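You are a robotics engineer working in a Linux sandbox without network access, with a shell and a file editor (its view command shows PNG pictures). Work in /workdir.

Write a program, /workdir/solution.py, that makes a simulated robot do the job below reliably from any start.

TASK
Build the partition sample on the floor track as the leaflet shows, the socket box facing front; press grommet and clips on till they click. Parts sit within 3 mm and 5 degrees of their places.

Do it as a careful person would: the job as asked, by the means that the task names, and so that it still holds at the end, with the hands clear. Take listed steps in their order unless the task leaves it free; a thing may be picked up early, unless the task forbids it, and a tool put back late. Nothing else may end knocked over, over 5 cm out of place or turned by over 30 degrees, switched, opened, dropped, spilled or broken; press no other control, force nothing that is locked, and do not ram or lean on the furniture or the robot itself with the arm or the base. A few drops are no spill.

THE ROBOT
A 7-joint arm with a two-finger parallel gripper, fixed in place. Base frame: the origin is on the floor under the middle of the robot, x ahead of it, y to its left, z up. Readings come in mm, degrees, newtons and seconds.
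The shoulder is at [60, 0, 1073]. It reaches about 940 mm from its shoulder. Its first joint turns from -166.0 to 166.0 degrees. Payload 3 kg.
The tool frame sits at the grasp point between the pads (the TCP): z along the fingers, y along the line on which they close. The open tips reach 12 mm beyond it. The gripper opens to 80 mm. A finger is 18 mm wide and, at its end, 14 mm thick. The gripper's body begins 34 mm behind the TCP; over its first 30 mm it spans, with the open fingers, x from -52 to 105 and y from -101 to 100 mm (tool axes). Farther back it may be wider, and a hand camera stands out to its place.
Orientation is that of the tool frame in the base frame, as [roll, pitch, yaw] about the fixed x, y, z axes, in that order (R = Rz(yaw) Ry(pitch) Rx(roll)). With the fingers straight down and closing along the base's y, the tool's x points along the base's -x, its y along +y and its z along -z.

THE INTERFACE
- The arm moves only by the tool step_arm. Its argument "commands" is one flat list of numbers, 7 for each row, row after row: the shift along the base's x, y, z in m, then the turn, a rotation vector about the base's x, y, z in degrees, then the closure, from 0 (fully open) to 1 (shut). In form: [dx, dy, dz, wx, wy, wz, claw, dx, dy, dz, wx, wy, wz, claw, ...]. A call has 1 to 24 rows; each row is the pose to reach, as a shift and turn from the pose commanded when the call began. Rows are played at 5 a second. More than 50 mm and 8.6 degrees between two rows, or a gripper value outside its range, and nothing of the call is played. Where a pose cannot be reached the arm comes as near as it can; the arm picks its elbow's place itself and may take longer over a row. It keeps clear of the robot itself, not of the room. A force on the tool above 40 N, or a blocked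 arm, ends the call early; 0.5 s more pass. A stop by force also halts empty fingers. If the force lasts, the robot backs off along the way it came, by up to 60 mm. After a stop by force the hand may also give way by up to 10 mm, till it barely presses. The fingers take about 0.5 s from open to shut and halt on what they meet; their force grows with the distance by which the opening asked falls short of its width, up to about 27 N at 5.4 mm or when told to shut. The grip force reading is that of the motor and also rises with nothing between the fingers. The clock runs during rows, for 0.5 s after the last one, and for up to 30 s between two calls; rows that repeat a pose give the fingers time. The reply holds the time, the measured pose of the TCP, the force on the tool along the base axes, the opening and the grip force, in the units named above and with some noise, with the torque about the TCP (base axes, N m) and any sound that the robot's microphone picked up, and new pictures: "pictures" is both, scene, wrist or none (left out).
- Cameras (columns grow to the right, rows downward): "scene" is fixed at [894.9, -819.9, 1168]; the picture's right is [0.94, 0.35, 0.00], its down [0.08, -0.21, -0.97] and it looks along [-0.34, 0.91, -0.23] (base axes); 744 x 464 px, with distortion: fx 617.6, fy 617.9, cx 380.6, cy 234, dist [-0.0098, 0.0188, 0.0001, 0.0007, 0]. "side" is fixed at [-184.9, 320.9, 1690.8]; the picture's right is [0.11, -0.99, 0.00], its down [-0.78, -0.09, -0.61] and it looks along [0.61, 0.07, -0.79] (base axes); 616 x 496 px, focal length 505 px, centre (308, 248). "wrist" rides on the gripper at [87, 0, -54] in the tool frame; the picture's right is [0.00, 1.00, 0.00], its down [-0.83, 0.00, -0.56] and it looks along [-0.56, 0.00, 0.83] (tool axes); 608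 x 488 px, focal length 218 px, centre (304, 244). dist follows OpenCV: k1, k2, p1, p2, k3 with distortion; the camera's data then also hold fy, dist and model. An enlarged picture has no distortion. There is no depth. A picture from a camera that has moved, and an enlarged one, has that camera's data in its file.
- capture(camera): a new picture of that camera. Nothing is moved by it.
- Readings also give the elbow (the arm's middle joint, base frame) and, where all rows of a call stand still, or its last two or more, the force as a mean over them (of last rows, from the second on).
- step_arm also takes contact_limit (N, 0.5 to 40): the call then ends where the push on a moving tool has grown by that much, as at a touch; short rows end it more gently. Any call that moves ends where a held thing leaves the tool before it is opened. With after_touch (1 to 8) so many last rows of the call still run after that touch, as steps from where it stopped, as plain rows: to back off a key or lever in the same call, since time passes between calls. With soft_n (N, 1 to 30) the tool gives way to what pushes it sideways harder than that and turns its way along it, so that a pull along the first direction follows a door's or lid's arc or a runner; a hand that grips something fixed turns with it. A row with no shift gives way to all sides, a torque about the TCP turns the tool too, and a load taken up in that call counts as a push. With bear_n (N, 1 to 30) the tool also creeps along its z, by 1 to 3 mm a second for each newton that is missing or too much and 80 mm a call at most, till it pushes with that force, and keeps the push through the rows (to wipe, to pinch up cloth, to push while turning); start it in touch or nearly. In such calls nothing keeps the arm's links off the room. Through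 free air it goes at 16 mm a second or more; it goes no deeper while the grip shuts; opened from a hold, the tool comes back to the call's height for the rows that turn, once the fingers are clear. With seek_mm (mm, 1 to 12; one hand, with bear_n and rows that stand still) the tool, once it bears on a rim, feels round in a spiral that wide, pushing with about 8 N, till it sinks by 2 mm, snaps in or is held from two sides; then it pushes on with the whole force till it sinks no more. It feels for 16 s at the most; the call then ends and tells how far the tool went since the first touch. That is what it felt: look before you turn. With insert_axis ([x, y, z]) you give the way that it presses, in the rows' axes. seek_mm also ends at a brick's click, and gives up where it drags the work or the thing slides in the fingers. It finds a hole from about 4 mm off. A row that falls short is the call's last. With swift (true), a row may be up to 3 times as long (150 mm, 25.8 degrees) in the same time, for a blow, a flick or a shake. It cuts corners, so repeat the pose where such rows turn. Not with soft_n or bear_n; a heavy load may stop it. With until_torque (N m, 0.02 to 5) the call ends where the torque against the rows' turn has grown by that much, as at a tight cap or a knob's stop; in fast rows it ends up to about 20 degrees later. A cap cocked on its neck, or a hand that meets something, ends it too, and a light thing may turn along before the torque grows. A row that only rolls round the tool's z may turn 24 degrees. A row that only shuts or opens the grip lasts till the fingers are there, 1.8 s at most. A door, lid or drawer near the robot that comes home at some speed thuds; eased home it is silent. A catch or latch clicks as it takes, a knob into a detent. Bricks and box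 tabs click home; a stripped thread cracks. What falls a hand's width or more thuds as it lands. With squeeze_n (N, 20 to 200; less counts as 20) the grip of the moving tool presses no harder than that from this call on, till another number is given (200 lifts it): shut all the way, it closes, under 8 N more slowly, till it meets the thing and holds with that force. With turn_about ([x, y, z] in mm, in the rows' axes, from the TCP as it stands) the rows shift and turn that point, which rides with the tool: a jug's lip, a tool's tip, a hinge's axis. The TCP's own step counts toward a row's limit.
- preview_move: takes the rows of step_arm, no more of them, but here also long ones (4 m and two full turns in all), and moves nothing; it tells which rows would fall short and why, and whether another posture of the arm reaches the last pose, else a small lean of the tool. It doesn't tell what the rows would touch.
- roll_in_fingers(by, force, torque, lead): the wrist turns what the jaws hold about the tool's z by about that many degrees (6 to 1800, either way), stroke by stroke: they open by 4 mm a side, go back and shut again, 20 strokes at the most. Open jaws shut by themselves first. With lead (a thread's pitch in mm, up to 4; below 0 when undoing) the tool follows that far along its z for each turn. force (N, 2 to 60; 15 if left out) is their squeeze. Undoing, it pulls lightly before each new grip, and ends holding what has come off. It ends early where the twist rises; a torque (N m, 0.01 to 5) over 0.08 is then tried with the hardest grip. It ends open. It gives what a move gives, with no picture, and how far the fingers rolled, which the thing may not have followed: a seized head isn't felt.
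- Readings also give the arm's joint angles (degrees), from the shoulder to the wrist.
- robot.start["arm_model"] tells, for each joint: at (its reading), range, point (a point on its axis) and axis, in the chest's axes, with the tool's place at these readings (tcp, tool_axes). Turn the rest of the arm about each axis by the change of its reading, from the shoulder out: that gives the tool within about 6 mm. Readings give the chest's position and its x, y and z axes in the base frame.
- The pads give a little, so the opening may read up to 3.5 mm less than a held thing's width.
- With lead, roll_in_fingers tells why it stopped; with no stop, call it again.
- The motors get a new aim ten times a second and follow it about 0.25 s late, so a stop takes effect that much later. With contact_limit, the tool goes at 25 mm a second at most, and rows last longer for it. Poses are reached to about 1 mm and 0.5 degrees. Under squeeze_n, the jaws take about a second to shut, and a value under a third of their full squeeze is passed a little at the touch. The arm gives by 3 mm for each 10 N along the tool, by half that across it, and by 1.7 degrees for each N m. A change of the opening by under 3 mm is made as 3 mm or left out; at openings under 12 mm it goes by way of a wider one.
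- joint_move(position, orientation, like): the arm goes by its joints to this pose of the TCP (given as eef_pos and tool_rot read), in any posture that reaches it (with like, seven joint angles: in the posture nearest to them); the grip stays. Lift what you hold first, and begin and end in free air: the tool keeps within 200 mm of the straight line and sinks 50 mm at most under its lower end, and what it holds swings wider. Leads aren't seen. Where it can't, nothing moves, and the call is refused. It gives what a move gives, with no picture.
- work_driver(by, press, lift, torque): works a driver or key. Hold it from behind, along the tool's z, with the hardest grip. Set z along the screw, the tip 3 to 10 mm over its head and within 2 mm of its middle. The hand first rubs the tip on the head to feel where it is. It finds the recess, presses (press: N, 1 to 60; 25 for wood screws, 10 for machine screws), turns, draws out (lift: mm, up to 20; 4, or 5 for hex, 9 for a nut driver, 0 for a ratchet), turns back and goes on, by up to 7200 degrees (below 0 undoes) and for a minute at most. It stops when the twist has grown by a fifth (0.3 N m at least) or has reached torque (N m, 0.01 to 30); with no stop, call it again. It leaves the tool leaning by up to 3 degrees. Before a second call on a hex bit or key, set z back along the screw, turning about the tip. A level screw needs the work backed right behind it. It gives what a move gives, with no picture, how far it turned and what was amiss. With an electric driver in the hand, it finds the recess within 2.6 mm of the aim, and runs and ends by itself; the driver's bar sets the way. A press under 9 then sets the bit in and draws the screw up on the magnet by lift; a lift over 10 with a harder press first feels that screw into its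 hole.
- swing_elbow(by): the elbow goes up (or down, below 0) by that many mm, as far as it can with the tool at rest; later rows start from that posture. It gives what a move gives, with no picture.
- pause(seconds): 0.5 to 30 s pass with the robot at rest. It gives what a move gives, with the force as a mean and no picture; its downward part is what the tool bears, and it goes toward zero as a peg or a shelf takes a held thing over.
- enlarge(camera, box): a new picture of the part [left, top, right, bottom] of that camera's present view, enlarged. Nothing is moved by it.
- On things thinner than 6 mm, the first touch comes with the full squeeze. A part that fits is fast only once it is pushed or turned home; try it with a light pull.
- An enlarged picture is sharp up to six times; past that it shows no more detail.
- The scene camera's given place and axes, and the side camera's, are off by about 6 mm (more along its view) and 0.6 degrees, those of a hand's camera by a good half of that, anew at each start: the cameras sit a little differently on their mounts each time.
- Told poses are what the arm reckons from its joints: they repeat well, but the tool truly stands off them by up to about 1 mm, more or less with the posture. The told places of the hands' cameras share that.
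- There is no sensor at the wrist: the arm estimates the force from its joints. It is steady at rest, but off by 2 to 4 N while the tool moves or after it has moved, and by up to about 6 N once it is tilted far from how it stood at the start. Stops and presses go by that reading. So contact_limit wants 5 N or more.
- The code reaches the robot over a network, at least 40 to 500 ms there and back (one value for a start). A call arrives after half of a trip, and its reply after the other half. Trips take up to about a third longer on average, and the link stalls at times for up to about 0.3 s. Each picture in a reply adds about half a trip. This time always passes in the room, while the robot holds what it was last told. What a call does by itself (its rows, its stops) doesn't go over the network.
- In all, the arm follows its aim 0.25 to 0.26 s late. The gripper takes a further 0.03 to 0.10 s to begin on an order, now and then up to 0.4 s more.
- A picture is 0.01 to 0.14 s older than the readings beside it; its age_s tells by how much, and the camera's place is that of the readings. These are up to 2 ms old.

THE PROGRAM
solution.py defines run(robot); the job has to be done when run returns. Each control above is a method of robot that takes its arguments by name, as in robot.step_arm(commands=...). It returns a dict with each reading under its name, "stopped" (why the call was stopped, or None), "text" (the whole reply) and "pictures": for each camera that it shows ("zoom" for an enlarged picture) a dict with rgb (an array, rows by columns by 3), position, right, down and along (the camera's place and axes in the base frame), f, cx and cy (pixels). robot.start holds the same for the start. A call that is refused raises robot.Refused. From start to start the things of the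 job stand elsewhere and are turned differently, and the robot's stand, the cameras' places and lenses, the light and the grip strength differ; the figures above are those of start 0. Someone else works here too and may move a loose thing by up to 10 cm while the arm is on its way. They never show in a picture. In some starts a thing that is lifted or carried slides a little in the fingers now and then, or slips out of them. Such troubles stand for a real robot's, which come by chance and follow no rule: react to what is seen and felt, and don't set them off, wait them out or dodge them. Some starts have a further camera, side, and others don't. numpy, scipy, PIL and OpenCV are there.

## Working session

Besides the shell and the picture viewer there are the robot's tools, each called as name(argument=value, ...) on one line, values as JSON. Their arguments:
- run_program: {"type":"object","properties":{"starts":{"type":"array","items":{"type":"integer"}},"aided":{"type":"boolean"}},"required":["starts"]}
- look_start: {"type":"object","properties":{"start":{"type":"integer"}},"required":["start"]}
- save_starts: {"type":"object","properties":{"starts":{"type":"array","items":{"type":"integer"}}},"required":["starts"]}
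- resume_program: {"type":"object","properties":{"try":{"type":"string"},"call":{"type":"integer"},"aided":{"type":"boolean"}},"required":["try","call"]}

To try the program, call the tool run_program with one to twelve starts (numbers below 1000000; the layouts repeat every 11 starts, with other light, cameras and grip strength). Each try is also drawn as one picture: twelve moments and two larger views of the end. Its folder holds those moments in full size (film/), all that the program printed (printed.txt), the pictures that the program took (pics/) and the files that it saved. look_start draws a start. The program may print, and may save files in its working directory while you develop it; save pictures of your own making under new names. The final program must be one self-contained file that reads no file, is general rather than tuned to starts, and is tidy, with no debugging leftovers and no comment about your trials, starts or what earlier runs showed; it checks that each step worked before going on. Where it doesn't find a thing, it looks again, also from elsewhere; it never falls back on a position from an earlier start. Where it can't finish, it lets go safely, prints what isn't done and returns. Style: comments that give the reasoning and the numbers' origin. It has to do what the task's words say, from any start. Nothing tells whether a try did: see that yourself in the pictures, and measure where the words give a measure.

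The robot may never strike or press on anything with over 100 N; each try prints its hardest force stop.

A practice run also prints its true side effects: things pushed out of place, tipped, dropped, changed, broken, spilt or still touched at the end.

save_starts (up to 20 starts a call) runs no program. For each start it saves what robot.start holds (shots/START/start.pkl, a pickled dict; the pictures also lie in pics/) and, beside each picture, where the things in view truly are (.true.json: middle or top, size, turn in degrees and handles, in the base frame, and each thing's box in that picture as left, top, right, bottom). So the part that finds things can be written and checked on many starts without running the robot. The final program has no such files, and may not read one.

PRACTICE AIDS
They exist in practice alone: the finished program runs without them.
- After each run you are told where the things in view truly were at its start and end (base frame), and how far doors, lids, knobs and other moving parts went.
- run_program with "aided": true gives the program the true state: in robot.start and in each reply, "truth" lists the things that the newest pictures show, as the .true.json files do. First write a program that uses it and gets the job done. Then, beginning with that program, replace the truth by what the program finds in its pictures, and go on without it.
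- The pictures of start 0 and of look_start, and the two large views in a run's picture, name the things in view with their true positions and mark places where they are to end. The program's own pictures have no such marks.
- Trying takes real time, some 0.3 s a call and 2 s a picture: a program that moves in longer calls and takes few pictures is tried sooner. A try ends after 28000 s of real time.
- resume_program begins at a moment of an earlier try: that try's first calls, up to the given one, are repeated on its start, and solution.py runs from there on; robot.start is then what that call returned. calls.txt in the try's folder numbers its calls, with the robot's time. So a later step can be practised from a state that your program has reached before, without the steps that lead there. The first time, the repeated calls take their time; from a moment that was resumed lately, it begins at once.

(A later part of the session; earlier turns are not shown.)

```bash
cd /workdir && cat src/a_head.py src/b_shape.py src/c_parts.py
```

```text
"""Builds the partition sample as its leaflet shows."""
import collections
import contextlib
import functools
import itertools

import cv2
import numpy as np
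from scipy import ndimage
from scipy.spatial import ConvexHull
from scipy.spatial.transform import Rotation

# ---------------------------------------------------------------------------
# Poses: 4 x 4 matrices, millimetres and degrees.
# ---------------------------------------------------------------------------


def shift(x=0.0, y=0.0, z=0.0):
    T = np.eye(4)
    T[:3, 3] = x, y, z
    return T


def turn(axis, angle):
    T = np.eye(4)
    T[:3, :3] = Rotation.from_euler(axis, angle, degrees=True).as_matrix()
    return T


def twist(six):
    """The pose of a shift and a rotation vector (radians)."""
    T = shift(*six[:3])
    T[:3, :3] = Rotation.from_rotvec(six[3:6]).as_matrix()
    return T


def untwist(T):
    return np.r_[T[:3, 3], Rotation.from_matrix(T[:3, :3]).as_rotvec()]


def inv(T):
    out = np.eye(4)
    out[:3, :3] = T[:3, :3].T
    out[:3, 3] = -T[:3, :3].T @ T[:3, 3]
    return out


def moved(pose, axes, move):
    """A pose after a move given in other axes. It is squared up, as rounding errors would multiply."""
    return twist(untwist(pose @ axes @ move @ inv(axes)))


def apply(T, points):
    return np.asarray(points, float) @ T[:3, :3].T + T[:3, 3]


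def apart(A, B):
    """Distance and angle between two poses."""
    six = untwist(inv(A) @ B)
    return np.linalg.norm(six[:3]), np.degrees(np.linalg.norm(six[3:]))


def between(A, B, share):
    """The pose that share of the straight way from A to B."""
    T = A @ twist(np.r_[0, 0, 0, untwist(inv(A) @ B)[3:] * share])
    T[:3, 3] = A[:3, 3] + (B[:3, 3] - A[:3, 3]) * share
    return T


def heading(vector):
    return np.degrees(np.arctan2(vector[1], vector[0]))


def unit(v):
    return v / (np.linalg.norm(v, axis=-1, keepdims=True) + 1e-12)


# ---------------------------------------------------------------------------
# Shapes: convex solids (for hiding and for collisions) and the edges that a
# camera can see on them.
# ---------------------------------------------------------------------------


def block(xs, ys, zs):
    return np.array(list(itertools.product(xs, ys, zs)), float)


def drum(radius, zs, x=0.0, y=0.0):
    a = np.radians(np.arange(0, 360, 22.5))
    return np.array([(x + radius * c, y + radius * s, z)
                     for z in zs for c, s in zip(np.cos(a), np.sin(a))])


def both(value):
    return -value, value


def path(points, closed=False):
    """The straight edges that join these points in turn."""
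    points = list(points)
    return list(zip(points, points[1:] + points[:1] if closed else points[1:]))


def frame(xs, ys, z):
    """The four edges of a level rectangle."""
    return path([(xs[0], ys[0], z), (xs[1], ys[0], z), (xs[1], ys[1], z), (xs[0], ys[1], z)], True)


def posts(corners, zs):
    return [((x, y, zs[0]), (x, y, zs[1])) for x, y in corners]


def cage(xs, ys, zs):
    """The twelve edges of a block."""
    return frame(xs, ys, zs[0]) + frame(xs, ys, zs[1]) + posts(itertools.product(xs, ys), zs)


class Shape:
    """solids: corner lists; lines: pairs of ends; rings: (x, y, z, radius), level;
    tubes: (x, y, radius, low, high), upright, of which only the outline shows."""

    def __init__(self, solids, lines=(), rings=(), tubes=(), spacing=3.0, trim=1.5):
        self.solids, self.tubes, self.spacing = solids, tubes, spacing
        self.faces = [np.unique(ConvexHull(s).equations.round(6), axis=0) for s in solids]
        self.corners = np.vstack(solids)
        self.low, self.high = self.corners.min(0), self.corners.max(0)
        self.middle = (self.low + self.high) / 2
        self.radius = np.linalg.norm(self.corners - self.middle, axis=1).max()
        marks = [np.zeros((0, 7))]
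        for a, b in np.array(lines, float):
            length = np.linalg.norm(b - a)
            n = max(1, int((length - 2 * trim) / spacing))
            at = trim + (np.arange(n) + 0.5) / n * (length - 2 * trim)
            marks.append(np.c_[a + np.outer(at, unit(b - a)), np.tile(unit(b - a), (n, 1)), np.full(n, len(marks))])
        for x, y, z, r in rings:
            a = np.linspace(0, 2 * np.pi, max(12, int(4 * np.pi * r / spacing)), endpoint=False)
            marks.append(np.c_[x + r * np.cos(a), y + r * np.sin(a), z + 0 * a,
                               -np.sin(a), np.cos(a), 0 * a, np.full(len(a), len(marks))])
        self.marks = np.vstack(marks)

    def hull(self):
        return Shape([self.corners])

    def core(self):
        return Shape([self.middle + 0.8 * (self.corners - self.middle)])

    def skeleton(self):
        """Points along the solids' edges: two convex bodies can only meet at one of these."""
        points = []
        for solid in self.solids:
            hull = ConvexHull(solid)
            for face, corners in enumerate(hull.simplices):
                for k, other in enumerate(hull.neighbors[face]):
                    if other > face and hull.equations[face, :3] @ hull.equations[other, :3] < 0.999:
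                        a, b = solid[np.delete(corners, k)]
                        length = np.linalg.norm(b - a)
                        points.append(np.linspace(a, b, 2 + int(length / max(4, length / 24))))
        return np.unique(np.vstack(points).round(2), axis=0)

    def edges(self, eye):
        """Points on the edges and their directions, for an eye at this place in the shape's frame."""
        marks = [self.marks]
        for x, y, r, low, high in self.tubes:
            far = np.hypot(eye[0] - x, eye[1] - y)
            z = np.arange(low + 1, high - 0.9, self.spacing / 2)
            for a in both(np.arccos(r / far)) if far > 1.5 * r else ():
                a += np.arctan2(eye[1] - y, eye[0] - x)
                marks.append(np.c_[np.tile([x + r * np.cos(a), y + r * np.sin(a)], (len(z), 1)), z,
                                   np.tile([0, 0, 1, 0], (len(z), 1))])
        marks = np.vstack(marks)
        return marks[:, :3], marks[:, 3:6], marks[:, 6]

    def cut(self, eye, points, grow):
        """Where each ray from the eye (0) through a point (1) first meets the shape; inf if never."""
        rays = points - eye
        first = np.full(len(points), np.inf)
        for faces in self.faces:
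            start = faces[:, :3] @ eye + faces[:, 3] - grow
            slope = rays @ faces[:, :3].T
            at = -start / np.where(np.abs(slope) < 1e-9, 1e-9, slope)
            enter = np.where(slope < -1e-9, at, 0).max(1)
            leave = np.where(slope >= -1e-9, at, np.inf).min(1)
            first = np.where(enter < leave, np.minimum(first, enter), first)
        return first

    def gap(self, points):
        """How far each point lies outside the shape (a little low near corners)."""
        return np.min([(points @ f[:, :3].T + f[:, 3]).max(1) for f in self.faces], axis=0)


class Thing:
    """A shape at a pose in the base frame, or in the tool's frame while it is held."""

    def __init__(self, shape, pose, held=False):
        self.shape, self.pose, self.held = shape, pose, held

    def pose_in(self, view):
        return view.tool @ self.pose if self.held else self.pose

    @property
    def middle(self):
        return apply(self.pose, self.shape.middle)


def clearance(things, others, enough=30.0):
    """The smallest gap between two sets of things, enough at the most; it is negative
    where they overlap, and not worked out any further below -4."""
    least = enough
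    for a, b in itertools.product(things, others):
        if least < -4:
            break
        if np.linalg.norm(a.middle - b.middle) > a.shape.radius + b.shape.radius + least:
            continue
        for one, two in ((a, b), (b, a)):
            points = apply(inv(two.pose) @ one.pose, one.shape.skeleton)
            points = points[((points > two.shape.low - least) & (points < two.shape.high + least)).all(1)]
            if len(points):
                least = min(least, two.shape.gap(points).min())
    return least


def lowest(things):
    return min(apply(t.pose, t.shape.corners)[:, 2].min() for t in things)


# The hand in the tool's frame: the data sheet's figures, rounded outward.
PALM = Shape([
    np.vstack([block(both(21), both(102), [-34]), block(both(32), both(102), [-108])]),
    block((-53, -25), both(18), (-84, -42)),
    block((-46, 46), (-90, 46), (-260, -108)),
    block((-20, 45), (40, 105), (-125, -75))])
CAMERA = Shape([block((74, 113), both(22), (-88, -48)),
                np.vstack([block([28], both(8), (-103, -87)), block([80], both(8), (-84, -68))])])


@functools.lru_cache(maxsize=None)
def fingers(width):
    solids = []
    for side in both(1):
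        def ys(inner, outer):
            return side * (width / 2 + inner), side * (width / 2 + outer)
        solids += [block(both(9), ys(0, 14), (-6, 12)),
                   np.vstack([block(both(9), ys(5, 14), [-6]), block(both(10.5), ys(11, 25), [-23])]),
                   block(both(10.5), ys(10, 25), (-34, -23))]
    return Shape(solids)


def hand_at(tool, width):
    return [Thing(shape, tool) for shape in (fingers(round(width)), PALM, CAMERA)]


# ---------------------------------------------------------------------------
# The kit. Sizes were measured on enlarged pictures of the parts. Each shape has
# its origin in the middle of its foot and stands as it does in the finished
# sample: x along the track to the right, y to the back, z up.
# ---------------------------------------------------------------------------

PLATE = 18.0             # thickness of the floor track's plate; the sample's origin is on top of it


def make_base():
    solids = [block(both(165), both(70), (-PLATE, 0)), block(both(131), both(25), (0, 2))]
    lines = frame(both(165), both(70), 0)
    for s in both(1):
        solids += [
            block(both(131), (s * 24.8, s * 26.4), (0, 28)),                       # the track's flange
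            np.vstack([block(both(132), (s * 40.2, s * 50.2), (0, 16)),            # the board's rail
                       block(both(132), (s * 42.8, s * 47.8), [20])]),
            np.vstack([block((s * 18.1, s * 92.9), both(24.8), (2, 17)),           # the block of a bay
                       block((s * 20, s * 91), both(24.8), [20])]),
            block((s * 129.1, s * 132), both(24.8), (2, 21))]                      # the track's end
        solids += [block((s * 132, s * 141), (t * 26.5, t * 50.2), (0, 22)) for t in both(1)]
        lines += [((-130, s * y, 20), (130, s * y, 20)) for y in (42.8, 47.8)]
        lines += [((s * x, -23, z), (s * x, 23, z)) for x, z in ((18.1, 17), (20, 20), (91, 20), (92.9, 17))]
    screws = [(x, y, 0.8, 3.9) for x in both(154) for y in both(59)]
    return Shape(solids, lines, screws, spacing=4)


def make_leaflet():
    """An A3 sheet that leans back on a prop."""
    sheet = [(-210, -96.5, 0), (210, -96.5, 0), (210, 48, 265), (-210, 48, 265)]
    return Shape([np.vstack([sheet, block(both(210), [96.5], [0])])], path(sheet, True), spacing=6)


def make_stud():
    """A channel that opens toward +x."""
    x, y, lip, t, top = 17.5, 24, 17, 1.5, 130
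    solids = [block((-x, t - x), both(y), (0, top))]
    for s in both(1):
        solids += [block(both(x), (s * y, s * (y - t)), (0, top)), block((x - t, x), (s * y, s * lip), (0, top))]
    outer = [(x, lip), (x, y), (-x, y), (-x, -y), (x, -y), (x, -lip)]
    inner = [(x - t, lip), (x - t, y - t), (t - x, y - t), (t - x, t - y), (x - t, t - y), (x - t, -lip)]
    lines = posts(outer + [inner[0], inner[-1]], (0, top))
    for outline, z in itertools.product((outer, inner), (0, top)):
        lines += path((a, b, z) for a, b in outline)
    return Shape(solids, lines, spacing=2.5, trim=1)


def make_box():
    """Open toward -y, with the conduit's collar on top."""
    body = both(37), both(23.5), (0, 72)
    return Shape([block(*body), drum(14.1, (72, 85))], cage(*body), [(0, 0, 85, 14.1)], [(0, 0, 14.1, 72, 85)])


def make_wool():
    """Its edges are rounded, so they show a little inside its size."""
    body = both(36), both(22.5), (0, 105.5)
    return Shape([block(*body)], cage(*body), trim=6)


def make_head():
    """A channel that opens downward, with the grommet's hole and two pins for the clips."""
    x, y, top = 131, 26.5, 27
    solids = [block(both(x), both(y), (top - 2, top))] + [drum(2.5, (top, 34), at) for at in both(100)]
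    solids += [block(both(x), (s * y, s * (y - 1.6)), (0, top)) for s in both(1)]
    lines = frame(both(x), both(y), top) + posts(itertools.product(both(x), both(y)), (0, top))
    lines += [((-x, s, 0), (x, s, 0)) for s in both(y)]
    return Shape(solids, lines, [(55.5, 0, top, 13.1)])


def make_grommet():
    return Shape([drum(17.5, (7, 16)), drum(13, (0, 7))], (), [(0, 0, 16, 17.5), (0, 0, 16, 13), (0, 0, 7, 17.5)],
                 [(0, 0, 17.5, 7, 16)], spacing=2)


def make_conduit():
    rings = [(0, 0, z, r) for z in (0, 90) for r in (10, 7.9)]
    return Shape([drum(10, (0, 90))], (), rings, [(0, 0, 10, 0, 90)])


def make_board(window):
    body = both(131), both(6.25), (0, 134)
    lines = cage(*body)
    for y in body[1] if window else ():
        lines += path([(21, y, 29), (90, y, 29), (90, y, 91), (21, y, 91)], True)
    return Shape([block(*body)], lines, spacing=4)


def make_clip():
    """A bridge across the partition; its legs taper at their ends."""
    x, y, inner, back, top = 11, 44.6, 40.4, 20, 31
    solids = [block(both(x), both(y), (back, top))]
    outline = [(-y, 0), (-y, top), (y, top), (y, 0), (y - 1, 0), (inner, 8), (inner, back),
               (-inner, back), (-inner, 8), (1 - y, 0)]
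    lines = [((-x, a, b), (x, a, b)) for a, b in outline[:4]]
    for s in both(1):
        solids.append(np.vstack([block(both(x), (s * y, s * inner), (8, back)),
                                 block(both(x), (s * y, s * (y - 1)), [0])]))
        lines += [edge for edge in path(((s * x, a, b) for a, b in outline), True)
                  if np.linalg.norm(np.subtract(*edge)) > 3]
    return Shape(solids, lines, [(0, 0, top, 3.1)], spacing=2, trim=1)


# Two parallel faces that the pads can take: they close along the y of axes; xs and zs bound the
# faces. A round one may be turned about the part's z. cost says how much worse it is than the best.
Pinch = collections.namedtuple('Pinch', 'axes width xs zs cost round', defaults=(0.0, False))
ALONG_X, ALONG_Y, ALONG_Z = turn('z', 90), np.eye(4), turn('x', 90)


class Kind:
    """A sort of part. twins: the turns about its middle that leave it the same. rests: the turns
    with which it lies still on the bench. heft: how much a grip off its middle matters.
    colour: the logarithms of red and blue over green, and of green, less those of the bench."""

    def __init__(self, name, shape, colour, pinches=(), twins=(), rests=(), heft=1.0):
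        self.name, self.shape, self.colour, self.pinches, self.heft = name, shape, colour, pinches, heft
        middle = shift(*shape.middle)
        self.twins = [np.eye(4)] + [middle @ twin @ inv(middle) for twin in twins]
        self.rests = [np.eye(4)] + list(rests)
        # The same, but telling twins apart: they differ for a hand that holds the part.
        turns = [rest @ twin for rest in self.rests for twin in self.twins]
        self.lies = list({tuple(turned[2, :3].round(2) + 0.0): turned for turned in turns[::-1]}.values())

    def resting(self, turned):
        """The pose of a part so turned that touches z = 0 from above, its middle over the origin."""
        pose = turned @ shift(*-self.shape.middle)
        return shift(z=-apply(pose, self.shape.corners)[:, 2].min()) @ pose


HALF_X, HALF_Y, HALF_Z = (turn(axis, 180) for axis in 'xyz')
SPINS = [turn('z', angle) for angle in range(30, 360, 30)]
BASE = Kind('floor track', make_base(), None, twins=[HALF_Z])
LEAFLET = Kind('leaflet', make_leaflet(), (-0.07, 0.12, 0.45))
HOLDER = Kind("conduit's holder", Shape([block(both(28), both(28), (0, 26))], cage(both(28), both(28), (0, 26))), None)
RACK = Shape([block(both(93), both(32), (-8, 26))])      # what stands round the foot of a board
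STUD = Kind('stud', make_stud(), (-0.05, 0.06, 0.0),
            [Pinch(ALONG_Y, 48, both(17.5), (0, 130))]
            + [Pinch(ALONG_X, 35, lip, (0, 130), 1.0) for lip in ((17, 24), (-24, -17))],
            [HALF_X], [turn('y', 90), turn('y', -90), turn('x', 90)])
WOOL = Kind('wool', make_wool(), (0.01, -0.23, 0.1),
            [Pinch(ALONG_Y, 46, both(34), (2, 105)), Pinch(ALONG_X, 73, both(21), (2, 105), 2.0)],
            [HALF_X, HALF_Y, HALF_Z], [turn('x', 90), turn('y', 90)], 0.5)
BOX = Kind('box', make_box(), (-0.52, 0.62, -0.3),
           [Pinch(ALONG_Y, 47, both(37), (68.5, 72)), Pinch(ALONG_X, 74, both(23.5), (0, 72), 2.5),
            Pinch(ALONG_Y, 28.2, both(4), (72, 85), 2.5, True)],
           [], [turn('x', 90), turn('x', -90), turn('y', 90), turn('y', -90)])
HEAD = Kind('head track', make_head(), (-0.09, 0.14, 0.4),
            [Pinch(ALONG_Y, 53, both(131), (0, 27))]
            + [Pinch(shift(z=13.5) @ ALONG_Z, 27, both(90), flange, 2.0) for flange in ((23, 26.5), (-26.5, -23))],
            [], [turn('x', 90), turn('x', -90), HALF_X], 2.0)
GROMMET = Kind('grommet', make_grommet(), (-0.09, 0.14, -0.55),
               [Pinch(ALONG_Y, 35, both(5), (7, 16), 0.0, True)], SPINS, [HALF_X, turn('x', 90)])
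CONDUIT = Kind('conduit', make_conduit(), (-0.05, 0.09, 0.25), [Pinch(ALONG_Y, 20, both(5), (0, 90), 0.0, True)],
               SPINS + [HALF_X] + [HALF_X @ spin for spin in SPINS], [turn('x', 90)], 0.5)
GREEN = Kind('green board', make_board(True), (-0.33, 0.05, -0.15),
             [Pinch(ALONG_Y, 12.5, both(131), (92, 134))], heft=2.0)
PINK = Kind('pink board', make_board(False), (0.17, 0.16, -0.15),
            [Pinch(ALONG_Y, 12.5, both(131), (92, 134))], heft=2.0)
CLIP = Kind('clip', make_clip(), (0.38, -0.54, 0.1),
            [Pinch(ALONG_X, 22, both(44.6), (20, 31)), Pinch(shift(z=25.5) @ ALONG_Z, 11, both(11), both(40))]
            + [Pinch(shift(y=y), 4.2, both(11), (3, 20), 1.0) for y in both(42.5)],
            [HALF_Z], [turn('y', 90), HALF_Y], 0.2)

# The leaflet's steps, in its order. entry: how far above its place a part first meets the sample.
# guides: the parts that it has to fit between or onto, and along: in which of x and y they bind it.
# loose: how far above its place the fingers let go of it, as there is no room for them lower down.
Place = collections.namedtuple('Place', 'name kind pose entry guides along loose clicks',
                               defaults=((), (1, 1), 0.0, False))
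STUDS = 'left stud', 'middle stud', 'right stud'
PLACES = [
    Place('left stud', STUD, shift(-111, 0, 2), 26),
    Place('middle stud', STUD, shift(0, 0, 2), 26),
    Place('right stud', STUD, shift(111, 0, 2) @ HALF_Z, 26),
    Place('wool', WOOL, shift(-55.5, 0, 20), 112, STUDS[:2], (1, 0)),
    Place('socket box', BOX, shift(55.5, 0, 20), 112, STUDS[1:], (1, 0)),
    Place('head track', HEAD, shift(0, 0, 107), 25, STUDS, (0, 1)),
    Place('grommet', GROMMET, shift(55.5, 0, 127), 7, ['head track'], loose=2, clicks=True),
    Place('conduit', CONDUIT, shift(55.5, 0, 92), 51, ['grommet']),
    Place('green board', GREEN, shift(0, -33.3, 0), 134, loose=14),
    Place('pink board', PINK, shift(0, 33.3, 0), 134, loose=14),
    Place('left clip', CLIP, shift(-100, 0, 114), 20, ['head track'], loose=5, clicks=True),
    Place('right clip', CLIP, shift(100, 0, 114), 20, ['head track'], loose=5, clicks=True)]
PLACE = {place.name: place for place in PLACES}


class Part(Thing):
    def __init__(self, kind, pose):
        super().__init__(kind.shape, pose)
        self.kind = kind
```

run_program(starts=[34,35,36,37])

```text
start 34: the program ran to its end; ended at 1131 s after 707 calls; force stops 0; side effects: none; picture: runs/013_start34/film.png
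truly, at the start (base frame, mm): steel stud middle [178.0, 718.0, 805.0], turned 51.0 degrees; steel stud middle [-43.0, 335.0, 805.0], turned 140.0 degrees; steel stud middle [-165.0, 360.0, 805.0], turned 151.0 degrees; wool slab middle [496.0, 398.0, 793.0], turned 157.0 degrees; blue socket box middle [636.0, 641.0, 782.0], turned 130.0 degrees; head track middle [174.0, 387.0, 757.0], turned -7.0 degrees; white conduit middle [550.0, 495.0, 793.0], turned -90.0 degrees; green plasterboard middle [-75.0, 538.0, 815.0], turned 0.0 degrees; pink plasterboard middle [-75.0, 602.0, 815.0], turned 0.0 degrees; black grommet middle [484.0, 503.0, 748.0], turned -71.0 degrees; orange clip middle [431.0, 682.0, 751.0], turned -115.0 degrees; orange clip middle [366.0, 379.0, 751.0], turned 138.0 degrees
truly, at the end (base frame, mm): steel stud middle [139.0, 530.0, 825.0], turned 0.0 degrees; steel stud middle [361.0, 530.0, 825.0], turned -180.0 degrees; steel stud middle [250.0, 530.0, 825.0], turned 0.0 degrees; wool slab middle [194.0, 530.0, 831.0], turned 180.0 degrees; blue socket box middle [306.0, 531.0, 820.0], turned 0.0 degrees; head track middle [250.0, 530.0, 882.0], turned 0.0 degrees; white conduit middle [306.0, 531.0, 895.0], turned -79.0 degrees; green plasterboard middle [249.0, 496.0, 825.0], turned 0.0 degrees; pink plasterboard middle [251.0, 563.0, 825.0], turned 0.0 degrees; black grommet middle [306.0, 530.0, 893.0], turned 19.0 degrees; orange clip middle [350.0, 530.0, 888.0], turned 180.0 degrees; orange clip middle [150.0, 530.0, 888.0], turned 0.0 degrees; leaflet middle [225.0, 876.0, 873.0], turned 0.0 degrees

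start 35: the program ran to its end; ended at 2268 s after 1622 calls; force stops 2, the hardest at 50 N; side effects: none; picture: runs/013_start35/film.png
truly, at the start (base frame, mm): steel stud middle [696.0, -361.0, 805.0], turned -143.0 degrees; steel stud middle [659.0, -46.0, 805.0], turned -177.0 degrees; steel stud middle [938.0, -216.0, 805.0], turned -103.0 degrees; wool slab middle [436.0, -560.0, 793.0], turned 157.0 degrees; blue socket box middle [484.0, -656.0, 782.0], turned 90.0 degrees; head track middle [468.0, -193.0, 757.0], turned 29.0 degrees; white conduit middle [315.0, -527.0, 793.0], turned 135.0 degrees; green plasterboard middle [787.0, -115.0, 815.0], turned -135.0 degrees; pink plasterboard middle [832.0, -161.0, 815.0], turned -135.0 degrees; black grommet middle [388.0, -620.0, 748.0], turned 155.0 degrees; orange clip middle [215.0, -467.0, 751.0], turned 138.0 degrees; orange clip middle [255.0, -623.0, 751.0], turned -85.0 degrees
truly, at the end (base frame, mm): steel stud middle [552.0, -339.0, 825.0], turned -135.0 degrees; steel stud middle [630.0, -261.0, 825.0], turned -135.0 degrees; steel stud middle [473.0, -418.0, 825.0], turned 45.0 degrees; wool slab middle [592.0, -301.0, 831.0], turned -135.0 degrees; blue socket box middle [512.0, -380.0, 820.0], turned -136.0 degrees; head track middle [551.0, -340.0, 882.0], turned -135.0 degrees; white conduit middle [512.0, -380.0, 895.0], turned 7.0 degrees; green plasterboard middle [527.0, -316.0, 825.0], turned -135.0 degrees; pink plasterboard middle [575.0, -363.0, 825.0], turned -135.0 degrees; black grommet middle [512.0, -380.0, 893.0], turned -151.0 degrees; orange clip middle [434.0, -606.0, 755.0], turned 30.0 degrees; orange clip middle [255.0, -623.0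, 751.0], turned -85.0 degrees; leaflet middle [792.0, -535.0, 873.0], turned -148.0 degrees
left clip: the left clip does not go in
left clip: the left clip does not go in
left clip: the left clip does not go in
left clip: the left clip does not go in
left clip: the left clip does not go in
left clip: the left clip does not go in
left clip: the left clip does not go in
left clip: it did not click
left clip: the left clip does not go in
left clip: the left clip does not go in
may be off its place: head track
not done: left clip
not done: right clip

start 36: the program ran to its end; ended at 494 s after 242 calls; force stops 0; side effects: none; picture: runs/013_start36/film.png
truly, at the start (base frame, mm): steel stud middle [-12.0, 651.0, 805.0], turned -159.0 degrees; steel stud middle [134.0, 697.0, 805.0], turned 126.0 degrees; steel stud middle [293.0, 820.0, 805.0], turned 70.0 degrees; wool slab middle [679.0, 452.0, 793.0], turned -129.0 degrees; blue socket box middle [764.0, 410.0, 782.0], turned 126.0 degrees; head track middle [269.0, 340.0, 757.0], turned -41.0 degrees; white conduit middle [597.0, 244.0, 793.0], turned -135.0 degrees; green plasterboard middle [186.0, 716.0, 815.0], turned -45.0 degrees; pink plasterboard middle [231.0, 762.0, 815.0], turned -45.0 degrees; black grommet middle [381.0, 355.0, 748.0], turned 91.0 degrees; orange clip middle [566.0, 356.0, 751.0], turned -25.0 degrees; orange clip middle [468.0, 289.0, 751.0], turned -101.0 degrees
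truly, at the end (base frame, mm): steel stud middle [410.0, 481.0, 825.0], turned -45.0 degrees; steel stud middle [134.0, 697.0, 805.0], turned 126.0 degrees; steel stud middle [331.0, 560.0, 825.0], turned -45.0 degrees; wool slab middle [106.0, 585.0, 793.0], turned -135.0 degrees; blue socket box middle [-33.0, 584.0, 782.0], turned -135.0 degrees; head track middle [269.0, 340.0, 757.0], turned -41.0 degrees; white conduit middle [597.0, 244.0, 793.0], turned -135.0 degrees; green plasterboard middle [186.0, 716.0, 815.0], turned -45.0 degrees; pink plasterboard middle [231.0, 762.0, 815.0], turned -45.0 degrees; black grommet middle [381.0, 355.0, 748.0], turned 91.0 degrees; orange clip middle [566.0, 356.0, 751.0], turned -25.0 degrees; orange clip middle [468.0, 289.0, 751.0], turned -101.0 degrees
right stud: there was no way to take the stud
right stud: something near the box has been moved
right stud: there was no way to take the stud
right stud: there was no way to take the stud
right stud: there was no way to take the stud
right stud: there was no way to take the stud
right stud: there was no way to take the stud
right stud: there was no way to take the stud
right stud: there was no way to take the stud
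right stud: there was no way to take the stud
not done: right stud
not done: wool
not done: socket box
not done: head track
not done: grommet
not done: conduit
not done: green board
not done: pink board
not done: left clip
not done: right clip

start 37: the program ran to its end; ended at 1326 s after 790 calls; force stops 0; side effects: none; picture: runs/013_start37/film.png
truly, at the start (base frame, mm): steel stud middle [600.0, 575.0, 805.0], turned 28.0 degrees; steel stud middle [118.0, 674.0, 805.0], turned -134.0 degrees; steel stud middle [240.0, 649.0, 805.0], turned -128.0 degrees; wool slab middle [556.0, 701.0, 793.0], turned 70.0 degrees; blue socket box middle [767.0, 286.0, 782.0], turned -94.0 degrees; head track middle [344.0, 491.0, 757.0], turned -59.0 degrees; white conduit middle [668.0, 315.0, 793.0], turned -135.0 degrees; green plasterboard middle [257.0, 787.0, 815.0], turned -45.0 degrees; pink plasterboard middle [302.0, 832.0, 815.0], turned -45.0 degrees; black grommet middle [552.0, 244.0, 748.0], turned 158.0 degrees; orange clip middle [504.0, 322.0, 751.0], turned -90.0 degrees; orange clip middle [472.0, 231.0, 751.0], turned -133.0 degrees
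truly, at the end (base frame, mm): steel stud middle [559.0, 473.0, 825.0], turned 135.0 degrees; steel stud middle [402.0, 630.0, 825.0], turned -45.0 degrees; steel stud middle [481.0, 551.0, 825.0], turned -45.0 degrees; wool slab middle [441.0, 591.0, 831.0], turned 134.0 degrees; blue socket box middle [519.0, 512.0, 820.0], turned -45.0 degrees; head track middle [481.0, 552.0, 882.0], turned -45.0 degrees; white conduit middle [519.0, 512.0, 895.0], turned 107.0 degrees; green plasterboard middle [457.0, 528.0, 825.0], turned -45.0 degrees; pink plasterboard middle [504.0, 576.0, 825.0], turned -45.0 degrees; black grommet middle [520.0, 513.0, 893.0], turned 91.0 degrees; orange clip middle [410.0, 623.0, 888.0], turned -45.0 degrees; orange clip middle [551.0, 482.0, 888.0], turned 135.0 degrees; leaflet middle [768.0, 723.0, 873.0], turned -44.0 degrees
wool: the arm was stopped on its way
socket box: the box is not where it was
right clip: the arm was stopped on its way
right clip: the fingers met something at the clip
right clip: the fingers met something at the clip
right clip: the fingers met something at the clip
may be off its place: grommet
```

```bash
cd /workdir && cat src/d_view.py src/e_find.py
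```

```text
# ---------------------------------------------------------------------------
# Seeing: a shape's edges are laid over the pictures and moved till they match.
# ---------------------------------------------------------------------------


def camera_of(picture):
    pose = shift(*picture['position'])
    axes = np.array([picture[k] for k in ('right', 'down', 'along')]).T
    pose[:3, :3] = Rotation.from_matrix(axes).as_matrix()
    return pose


class Mount:
    """How the hand camera truly sits against its told pose: a shift and a rotation vector."""

    def __init__(self):
        self.six = np.zeros(6)
        self.spread = np.r_[[4.0] * 3, [np.radians(0.4)] * 3]     # from the data sheet
        self.tint = np.zeros(3)         # the bench's colour in its pictures


class View:
    """One picture by the hand camera, with the tool's pose and the opening at that time."""

    def __init__(self, picture, mount, tool, width):
        self.rgb = np.ascontiguousarray(picture['rgb'])
        self.f, self.centre = picture['f'], np.array([picture['cx'], picture['cy']])
        self.told = camera_of(picture)
        self.mount, self.tool, self.width = mount, tool, width
        self.nudge = np.zeros(3)        # how far the arm truly stood off its reckoning
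        self.hand = hand_at(tool, width)[:2]

    def image(self):
        """The logarithm makes an edge in shadow count like one in the light."""
        return np.log(self.rgb.astype(np.float32) + 25)

    def grain(self):
        """The picture's noise, as the typical slope left after smoothing."""
        slope = np.diff(cv2.GaussianBlur(self.image, (0, 0), 1.2), axis=1)
        return float(np.median(np.linalg.norm(slope, axis=2)))

    @property
    def camera(self):
        return shift(*self.nudge) @ self.told @ twist(self.mount.six)

    def project(self, points):
        """Pixel places (0, 0 is the middle of the first pixel) and depths."""
        local = apply(inv(self.camera), points)
        depth = local[..., 2]
        return self.centre - 0.5 + self.f * local[..., :2] / np.maximum(depth, 1e-3)[..., None], depth

    def inside(self, pixels, margin=2):
        rows, columns = self.rgb.shape[:2]
        return ((pixels >= margin) & (pixels <= (columns - 1 - margin, rows - 1 - margin))).all(-1)

    def shows(self, points, things):
        """Which of these points are in the picture and hidden neither by things nor by the hand."""
        pixels, depth = self.project(points)
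        seen = (depth > 20) & self.inside(pixels, 4)
        seen[seen] = ~self.hidden(points[seen], things, -0.3)
        seen[seen] = ~self.hidden(points[seen], self.hand, 1.5)
        return seen

    def hidden(self, points, things, grow):
        """Which points have one of these things between them and the camera."""
        eye = self.camera[:3, 3]
        out = np.zeros(len(points), bool)
        rays = unit(points - eye)
        for thing in things if len(points) else ():
            pose = thing.pose_in(self)
            to = apply(pose, thing.shape.middle) - eye
            near = (np.linalg.norm(np.cross(rays, to), axis=1) < thing.shape.radius + abs(grow)) & ~out
            if near.any():
                back = inv(pose)
                out[near] = thing.shape.cut(apply(back, eye), apply(back, points[near]), grow) < 1
        return out


def read(image, pixels):
    """The picture's values at these places (rows by columns by 2), interpolated."""
    pixels = pixels.astype(np.float32)
    return cv2.remap(image, pixels[..., 0], pixels[..., 1], cv2.INTER_LINEAR, borderMode=cv2.BORDER_REPLICATE)


class Trace:
    """The picture's edges that lie within reach (mm) of a thing's own edges, looked for across them."""

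    def __init__(self, thing, view, others, reach):
        self.thing, self.view = thing, view
        pose = thing.pose_in(view)
        local, along, line = thing.shape.edges(apply(inv(pose), view.camera[:3, 3]))
        points = apply(pose, local)
        pixels, depth = view.project(points)
        tangent = view.project(apply(pose, local + along))[0] - pixels
        scale = view.f / np.maximum(depth, 1)
        # An edge that points at the camera has no direction in the picture.
        keep = np.linalg.norm(tangent, axis=1) > 0.2 * scale
        keep[keep] = view.shows(points[keep], [])
        keep[keep] = ~view.hidden(points[keep], [thing], -0.12)
        self.offered = int(keep.sum())
        keep[keep] = ~view.hidden(points[keep], [o for o in others if o is not thing], -0.3)
        self.local, self.line, self.pixels, self.scale = local[keep], line[keep], pixels[keep], scale[keep]
        self.count = int(keep.sum())
        if not self.count:
            return
        tangent = unit(tangent[keep])
        self.normal = tangent[:, ::-1] * (-1, 1)
        half = int(np.clip(reach * np.median(self.scale), 2, 80)) + 3
        across = np.arange(-half, half + 1.0)
        profile = np.mean([read(view.image, (self.pixels + step * tangent)[:, None]
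                                + across[:, None] * self.normal[:, None]) for step in range(-3, 4)], axis=0)
        slope = np.linalg.norm(ndimage.gaussian_filter1d(profile, 0.9, axis=1, order=1), axis=2)
        left, mid, right = slope[:, :-2], slope[:, 1:-1], slope[:, 2:]
        floor = max(0.008, 2.2 * view.grain)
        strength = np.where((mid > left) & (mid >= right) & (mid > floor), mid, 0)
        place = across[1:-1] + 0.5 * (left - right) / np.minimum(left - 2 * mid + right, -1e-9)
        best = np.argsort(-strength, axis=1)[:, :4 + half // 8]
        strength = np.take_along_axis(strength, best, 1)
        self.offsets = np.take_along_axis(place, best, 1)
        self.trust = strength ** 2 / (strength ** 2 + (2 * floor) ** 2)

    def match(self, slack):
        """For each point: the miss (mm) to the likeliest edge, its weight, and the point in the camera's frame."""
        view = self.view
        seen = apply(inv(view.camera) @ self.thing.pose_in(view), self.local)
        pixels = view.centre - 0.5 + view.f * seen[:, :2] / seen[:, 2:]
        misses = (self.offsets - ((pixels - self.pixels) * self.normal).sum(1)[:, None]) / self.scale[:, None]
        slack = np.maximum(slack, 0.8 / self.scale)[:, None]
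        weights = self.trust * np.exp(-0.5 * np.minimum((misses / slack) ** 2, 60))
        best = weights.argmax(1)[:, None]
        return np.take_along_axis(misses, best, 1)[:, 0], np.take_along_axis(weights, best, 1)[:, 0], seen

    def slopes(self, seen):
        """How a shift of each point, in the camera's frame, moves it across its edge."""
        return np.c_[self.normal, -(self.normal * seen[:, :2]).sum(1) / seen[:, 2]]


Agreement = collections.namedtuple('Agreement', 'share count offered')


def agreement(thing, views, others=(), slack=0.5):
    """The share of a thing's visible edges that the pictures bear out, how many points
    were judged, and how many would have been without the others in the way."""
    traces = [Trace(thing, view, others, 2 * slack) for view in views]
    count = sum(t.count for t in traces)
    share = float(sum(t.match(slack)[1].sum() for t in traces if t.count)) / max(count, 1)
    return Agreement(share, count, sum(t.offered for t in traces))


def search(thing, axes, moves, views, others=(), reach=15.0, slack=0.8):
    """Tries many moves of a thing at once (poses in axes) and makes the best."""
    score = np.zeros(len(moves))
    for view in views:
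        trace = Trace(thing, view, others, reach)
        some = np.arange(0, trace.count, 1 + trace.count // 150)
        if not trace.count:
            continue
        poses = inv(view.camera) @ thing.pose_in(view) @ axes @ moves @ inv(axes)
        seen = trace.local[some] @ poses[:, :3, :3].transpose(0, 2, 1) + poses[:, None, :3, 3]
        pixels = view.centre - 0.5 + view.f * seen[..., :2] / np.maximum(seen[..., 2:], 1)
        across = ((pixels - trace.pixels[some]) * trace.normal[some]).sum(-1)
        misses = (trace.offsets[some] - across[..., None]) / trace.scale[some, None] / slack
        score += (trace.trust[some] / (1 + misses ** 2)).max(-1).mean(-1)
    thing.pose = moved(thing.pose, axes, moves[np.argmax(score)])


def fit(jobs, views, others=(), slacks=(2.0, 1.0, 0.5, 0.25), mount=None, wobble=0.0):
    """Moves things till their edges lie on those in the pictures.

    jobs: (thing, frame, spread): the thing may shift along and turn about the axes of frame
    (given in the thing's own), by about spread (three mm, three degrees).
    With mount, the camera's seat is fitted too; wobble (mm) lets each view stand off its told place."""
    spread = [np.r_[s[:3], np.radians(s[3:])] for _, _, s in jobs]
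    spread = np.concatenate(spread + [mount.spread if mount else np.zeros(6), np.full(3 * len(views), wobble)])
    stiffness = 1 / np.maximum(spread, 1e-7) ** 2
    state = np.zeros(len(spread))
    seat = 6 * len(jobs)
    if mount:
        state[seat:seat + 6] = mount.six
    if wobble:
        state[seat + 6:] = np.concatenate([v.nudge for v in views])
    for slack in slacks:
        traces = [(j, k, Trace(job[0], v, others, 2.5 * slack))
                  for j, job in enumerate(jobs) for k, v in enumerate(views)]
        for _ in range(4):
            if wobble:       # a view that stands far off was matched wrongly and must not drag the others
                stiffness[seat + 6:] = 1 / (wobble ** 2 + np.repeat([v.nudge @ v.nudge / 3 for v in views], 3))
            normal, pull = np.diag(stiffness), -stiffness * state
            for j, k, trace in traces:
                if not trace.count:
                    continue
                thing, axes, _ = jobs[j]
                miss, weight, seen = trace.match(slack)
                slope = trace.slopes(seen)
                camera = trace.view.camera
                own = slope @ (inv(camera) @ thing.pose_in(trace.view) @ axes)[:3, :3]
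                rows = np.c_[own, np.cross(apply(inv(axes), trace.local), own),
                             -slope, -np.cross(seen, slope), -(slope @ camera[:3, :3].T) * (not thing.held)]
                index = np.r_[6 * j + np.arange(6), seat + np.arange(6), seat + 6 + 3 * k + np.arange(3)]
                # Neighbouring points share their errors: about 15 mm of edge make one measurement.
                weight = weight * thing.shape.spacing / 15 / np.maximum(0.5 * slack, 0.4 / trace.scale) ** 2
                normal[np.ix_(index, index)] += rows.T @ (rows * weight[:, None])
                pull[index] += rows.T @ (weight * miss)
            step = np.linalg.solve(normal, pull)
            state += step
            for j, (thing, axes, _) in enumerate(jobs):
                thing.pose = moved(thing.pose, axes, twist(step[6 * j:6 * j + 6]))
            if mount:
                mount.six = state[seat:seat + 6].copy()
            for k, view in enumerate(views if wobble else ()):
                view.nudge = state[seat + 6 + 3 * k:][:3].copy()


# ---------------------------------------------------------------------------
# Finding a part without knowing where it is. The pictures are laid flat at the
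# height of its top edges, where they agree only on what really is that high.
# ---------------------------------------------------------------------------

DIRECTIONS = 12


def streak(angle):
    """A filter for edges that run this way: a slope across them, a mean along them."""
    y, x = np.mgrid[-4:5, -4:5]
    along, across = x * np.cos(angle) + y * np.sin(angle), y * np.cos(angle) - x * np.sin(angle)
    kernel = across * np.exp(-0.5 * (across / 0.8) ** 2 - 0.5 * (along / 2) ** 2)
    return (kernel / (kernel * across).sum()).astype(np.float32)


STREAKS = [streak(np.pi * k / DIRECTIONS) for k in range(DIRECTIONS)]


def edge_maps(views, things, grid, cell):
    """For each direction, how clearly (0 to 255) the views show an edge at each point of a level grid."""
    total = np.zeros((DIRECTIONS,) + grid.shape[:2], np.float32)
    count = np.full(grid.shape[:2], 0.4, np.float32)        # so that what only one view shows counts less
    for view in views:
        coarse = grid[::4, ::4]
        seen = view.shows(coarse.reshape(-1, 3), things).reshape(coarse.shape[:2])
        seen = seen.repeat(4, 0).repeat(4, 1)[:len(grid), :grid.shape[1]]
        if seen.sum() < 100:
            continue
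        part = ndimage.find_objects(seen.astype(int))[0]
        pixels, depth = view.project(grid[part])
        blur = 0.4 * cell * view.f / np.median(depth[seen[part]])
        flat = read(cv2.GaussianBlur(view.image, (0, 0), max(blur, 0.3)), pixels)
        slopes = [cv2.filter2D(flat, -1, kernel) for kernel in STREAKS]
        slopes = np.sqrt([np.einsum('ijk,ijk->ij', s, s) for s in slopes])
        slopes = np.maximum(0, slopes - np.roll(slopes, DIRECTIONS // 2, 0) - 0.008)
        for k, slope in enumerate(slopes):
            total[k][part] += cv2.dilate(slope / (slope + 0.04), np.ones((3, 3))) * seen[part]
        count[part] += seen[part]
    return (255 * total / count).astype(np.uint8)


def stencil(shape, rest):
    """The level edges of a shape at rest that show from above: points, and their directions (radians)."""
    eye = apply(inv(rest), (0, 0, 3000))
    local, along, _ = shape.edges(eye)
    points, along = apply(rest, local), along @ rest[:3, :3].T
    keep = (shape.cut(eye, local, -0.12) >= 1) & (np.abs(along[:, 2]) < 0.2)
    points, along = points[keep], along[keep]
    points[:, 2] = 3 * np.round((points[:, 2] - points[:, 2].max()) / 3) + points[:, 2].max()
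    heights, counts = np.unique(points[:, 2], return_counts=True)
    keep = np.flatnonzero(np.isin(points[:, 2], heights[counts > 0.3 * counts.max()]))
    keep = keep[np.linspace(0, len(keep) - 1, min(len(keep), 56)).astype(int)]
    return points[keep], np.arctan2(along[keep, 1], along[keep, 0])


def scan(shape, rest, views, things, floor, half, most):
    """The poses at which a shape best matches the views. It rests on the level pose floor,
    within half (x, y) of its origin, turned any way."""
    points, angles = stencil(shape, rest)
    radius = np.linalg.norm(points[:, :2], axis=1).max()
    cell = np.clip(radius / 55, 1.6, 4)
    rim = int(radius / cell) + 2
    nx, ny = (int(h / cell) for h in half)
    xs, ys = np.meshgrid(np.arange(-nx - rim, nx + rim + 1) * cell, np.arange(-ny - rim, ny + rim + 1) * cell)
    maps = {z: edge_maps(views, things, apply(floor, np.dstack([xs, ys, z + 0 * xs])), cell) for z in set(points[:, 2])}
    best = np.zeros((2 * ny + 1, 2 * nx + 1), np.uint16)
    best_yaw = np.zeros(best.shape)
    for yaw in np.linspace(0, 360, max(48, int(np.pi * radius / cell)), endpoint=False):
        cells = np.round(apply(turn('z', yaw), points)[:, :2] / cell).astype(int) + rim
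        ways = np.round((angles + np.radians(yaw)) * DIRECTIONS / np.pi).astype(int) % DIRECTIONS
        score = np.zeros_like(best)
        for (x, y), way, z in zip(cells, ways, points[:, 2]):
            score += maps[z][way, y:y + 2 * ny + 1, x:x + 2 * nx + 1]
        best_yaw[score > best] = yaw
        np.maximum(best, score, out=best)
    peaks = np.argwhere((best == ndimage.maximum_filter(best, 7)) & (best > 10 * len(points)))
    peaks = peaks[np.argsort(-best[tuple(peaks.T)].astype(int))[:most]]
    return [floor @ shift((x - nx) * cell, (y - ny) * cell) @ turn('z', best_yaw[y, x]) @ rest for y, x in peaks]


def colours(points, views, things):
    """The colours, in the terms of Kind, that the views show at these points."""
    found = [np.zeros((0, 3))]
    for view in views:
        seen = points[view.shows(points, things)]
        if len(seen):
            found.append(read(view.image, view.project(seen)[0][None])[0] - view.mount.tint)
    return np.vstack(found) @ np.array([[1, 0, 0], [-1, -1, 1], [0, 1, 0]])


def likeness(part, views, others):
    """The share of a part's outline that is filled with its own colour."""
    if part.kind.colour is None:
        return 1.0
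    inner = np.vstack([share * solid + (1 - share) * solid.mean(0) for solid in part.shape.solids for share in (0.4, 0.8)])
    seen = colours(apply(part.pose, inner), views, [o for o in others if o is not part])
    # Shade changes the brightness much, and a strong colour more than a pale one.
    hue = 0.07 + 0.22 * np.hypot(*part.kind.colour[:2])
    return float(np.exp(-0.5 * (((seen - part.kind.colour) / (hue, hue, 0.45)) ** 2).sum(1)).sum() / (len(seen) + 1))


def worth(part, views, others, slack=0.7):
    """How well the views bear a part out. Where it is nearly hidden, chance can match what is left."""
    share, count, offered = agreement(part, views, others, slack)
    return share * min(1, count / (0.3 * offered + 15)) * min(1, 0.4 + 2 * likeness(part, views, others))


# Chance matches score under the first figure, a part that is there mostly over the second.
DOUBTFUL, SURE = 0.42, 0.6


def level_axes(thing):
    """The room's axes at a thing's middle, in its own frame."""
    return inv(thing.pose) @ shift(*thing.middle)


def seat(part, views, others, reach=4.0):
    """Fits a part that stands on something level, within reach (mm) of where it is thought to be."""
    steps = np.linspace(-reach, reach, 9)
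    moves = np.array([shift(x, y) @ turn('z', np.degrees(arc / part.shape.radius))
                      for x, y, arc in block(steps, steps, steps)])
    search(part, level_axes(part), moves, views, others, 2 * reach, reach / 5)
    fit([(part, level_axes(part), (2, 2, 0.3, 0.02, 0.02, 2))], views, others, (1.2, 0.8, 0.4))


def locate(part, views, others, lifts=(0, 4, 8, 14, 22)):
    """Fits a part that may sit on something, askew or too high; False if the views don't bear it out."""
    options = []
    for lift, slacks in itertools.product(lifts, ((1.5, 1, 0.5, 0.25), (6, 4, 2, 1, 0.5, 0.25))):
        option = Thing(part.shape, shift(z=lift) @ part.pose)
        rest = [other for other in others if other is not part]
        fit([(option, level_axes(option), (3, 3, 3, 3, 3, 3))], views, rest, slacks)
        options.append((agreement(option, views, rest, 0.7).share - 0.002 * apart(part.pose, option.pose)[0], option.pose))
    share, part.pose = max(options, key=lambda option: option[0])
    return share > DOUBTFUL + 0.05


def turn_right_way(part, views, others):
    """Most parts look nearly the same turned end for end. Picks the way that fits, and says
    by how much it is better: 2 and more is clear."""
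    axes = level_axes(part)
    ways = [part.pose, moved(part.pose, axes, HALF_Z)]
    if any(apart(ways[0] @ twin, ways[1])[1] < 5 for twin in part.kind.twins):
        return np.inf
    if part.kind is BOX and part.pose[2, 2] > 0.9:
        # Only the brass lugs in its open face tell; they are yellow where its back is blue.
        lugs = [colours(apply(way, block(both(30.5), [-23.5], (37, 40, 43))), views, others + [part]) for way in ways]
        votes = [np.clip((0.3 - seen[:, 1]) / 0.2, -1, 1).sum() for seen in lugs]
        lead = (votes[0] - votes[1]) / 4
    else:
        scores = [agreement(Thing(part.shape, way), views, [o for o in others if o is not part], 0.7) for way in ways]
        lead = (scores[0].share - scores[1].share) * np.sqrt(scores[0].count)
    part.pose = ways[int(lead < 0)]
    return abs(lead)


def has_room(part, things):
    """False for a part that would cut through a known thing, or share its edges with one of its kind."""
    alike = [Thing(t.shape.core, t.pose) for t in things if t.shape is part.shape]
    return clearance([part], things, -4) >= -4 and clearance([Thing(part.shape.hull, part.pose)], alike, 0) >= 0


def hunt(kind, rests, views, things, floor, half, wanted=1):
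    """Parts of a kind that the views seem to show clear of the known things, the surest first."""
    hopes = []
    for rest in rests:
        parts = (Part(kind, pose) for pose in scan(kind.shape, rest, views, things, floor, half, 300))
        parts = (part for part in parts if likeness(part, views, things) > 0.08 and has_room(part, things))
        hopes += [(worth(part, views, things, 1.5), part) for part in itertools.islice(parts, 20 + 10 * wanted)]
    hopes = [part for _, part in sorted(hopes, key=lambda hope: -hope[0])[:2 + 3 * wanted]]
    for part in hopes:
        seat(part, views, things, max(5, part.shape.radius / 16))
        turn_right_way(part, views, things)
        seat(part, views, things)
    found = []
    for score, part in sorted([(worth(part, views, things), part) for part in hopes], key=lambda hope: -hope[0]):
        if has_room(part, things + found):
            trace('hunt', kind.name, '%.2f' % score, part.middle, 'like %.2f' % likeness(part, views, things))  # DEV
            if score > DOUBTFUL:
                found.append(part)
    return found


NUDGES = np.array([shift(*way) for way in block(np.arange(-12, 13, 1.5), np.arange(-12, 13, 1.5), range(-12, 13, 4))])


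def calibrate(base, views, others, mount, height=None):
    """Fits the camera's seat, and the floor track with it; height is the plate's, if it has been felt.
    The track has many parallel edges, so each view is first matched by itself; then they are drawn together."""
    views = [view for view in views if agreement(base, [view], others).count > 200]
    base.pose = shift(z=(height or base.pose[2, 3]) - base.pose[2, 3]) @ base.pose
    job = base, np.eye(4), (8, 8, 0.02 if height else 8, 0.005, 0.005, 3)
    for _ in range(2):
        for view in views:
            alone = Thing(base.shape, base.pose)
            search(alone, np.eye(4), NUDGES, [view], others, 16, 1.2)
            view.nudge = view.nudge + base.pose[:3, 3] - alone.pose[:3, 3]
        fit([job], views, others, (1.5, 1), mount, 4)
        fit([job], views, others, (1, 0.7), mount, 1)
        for view in views:
            view.nudge = np.zeros(3)
        fit([job], views, others, (3, 2, 1, 0.5, 0.25), mount, 0.4)


def turn_to_front(base, views, others):
    """The plate is the same at both sides but for the word FRONT, which makes its patch uneven."""
    word = block(np.arange(-26, 26, 1.3), (-64, -61.5, -59), [0.2])
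    ways = [base.pose, base.pose @ HALF_Z]
    patches = [[colours(apply(way, word), [view], others + [base])[:, 2] for view in views] for way in ways]
    uneven = [np.median([patch.std() for patch in side if len(patch) > 80] or [0.08]) for side in patches]
    trace('front', uneven)  # DEV
    base.pose = ways[int(np.argmax(uneven))]
```

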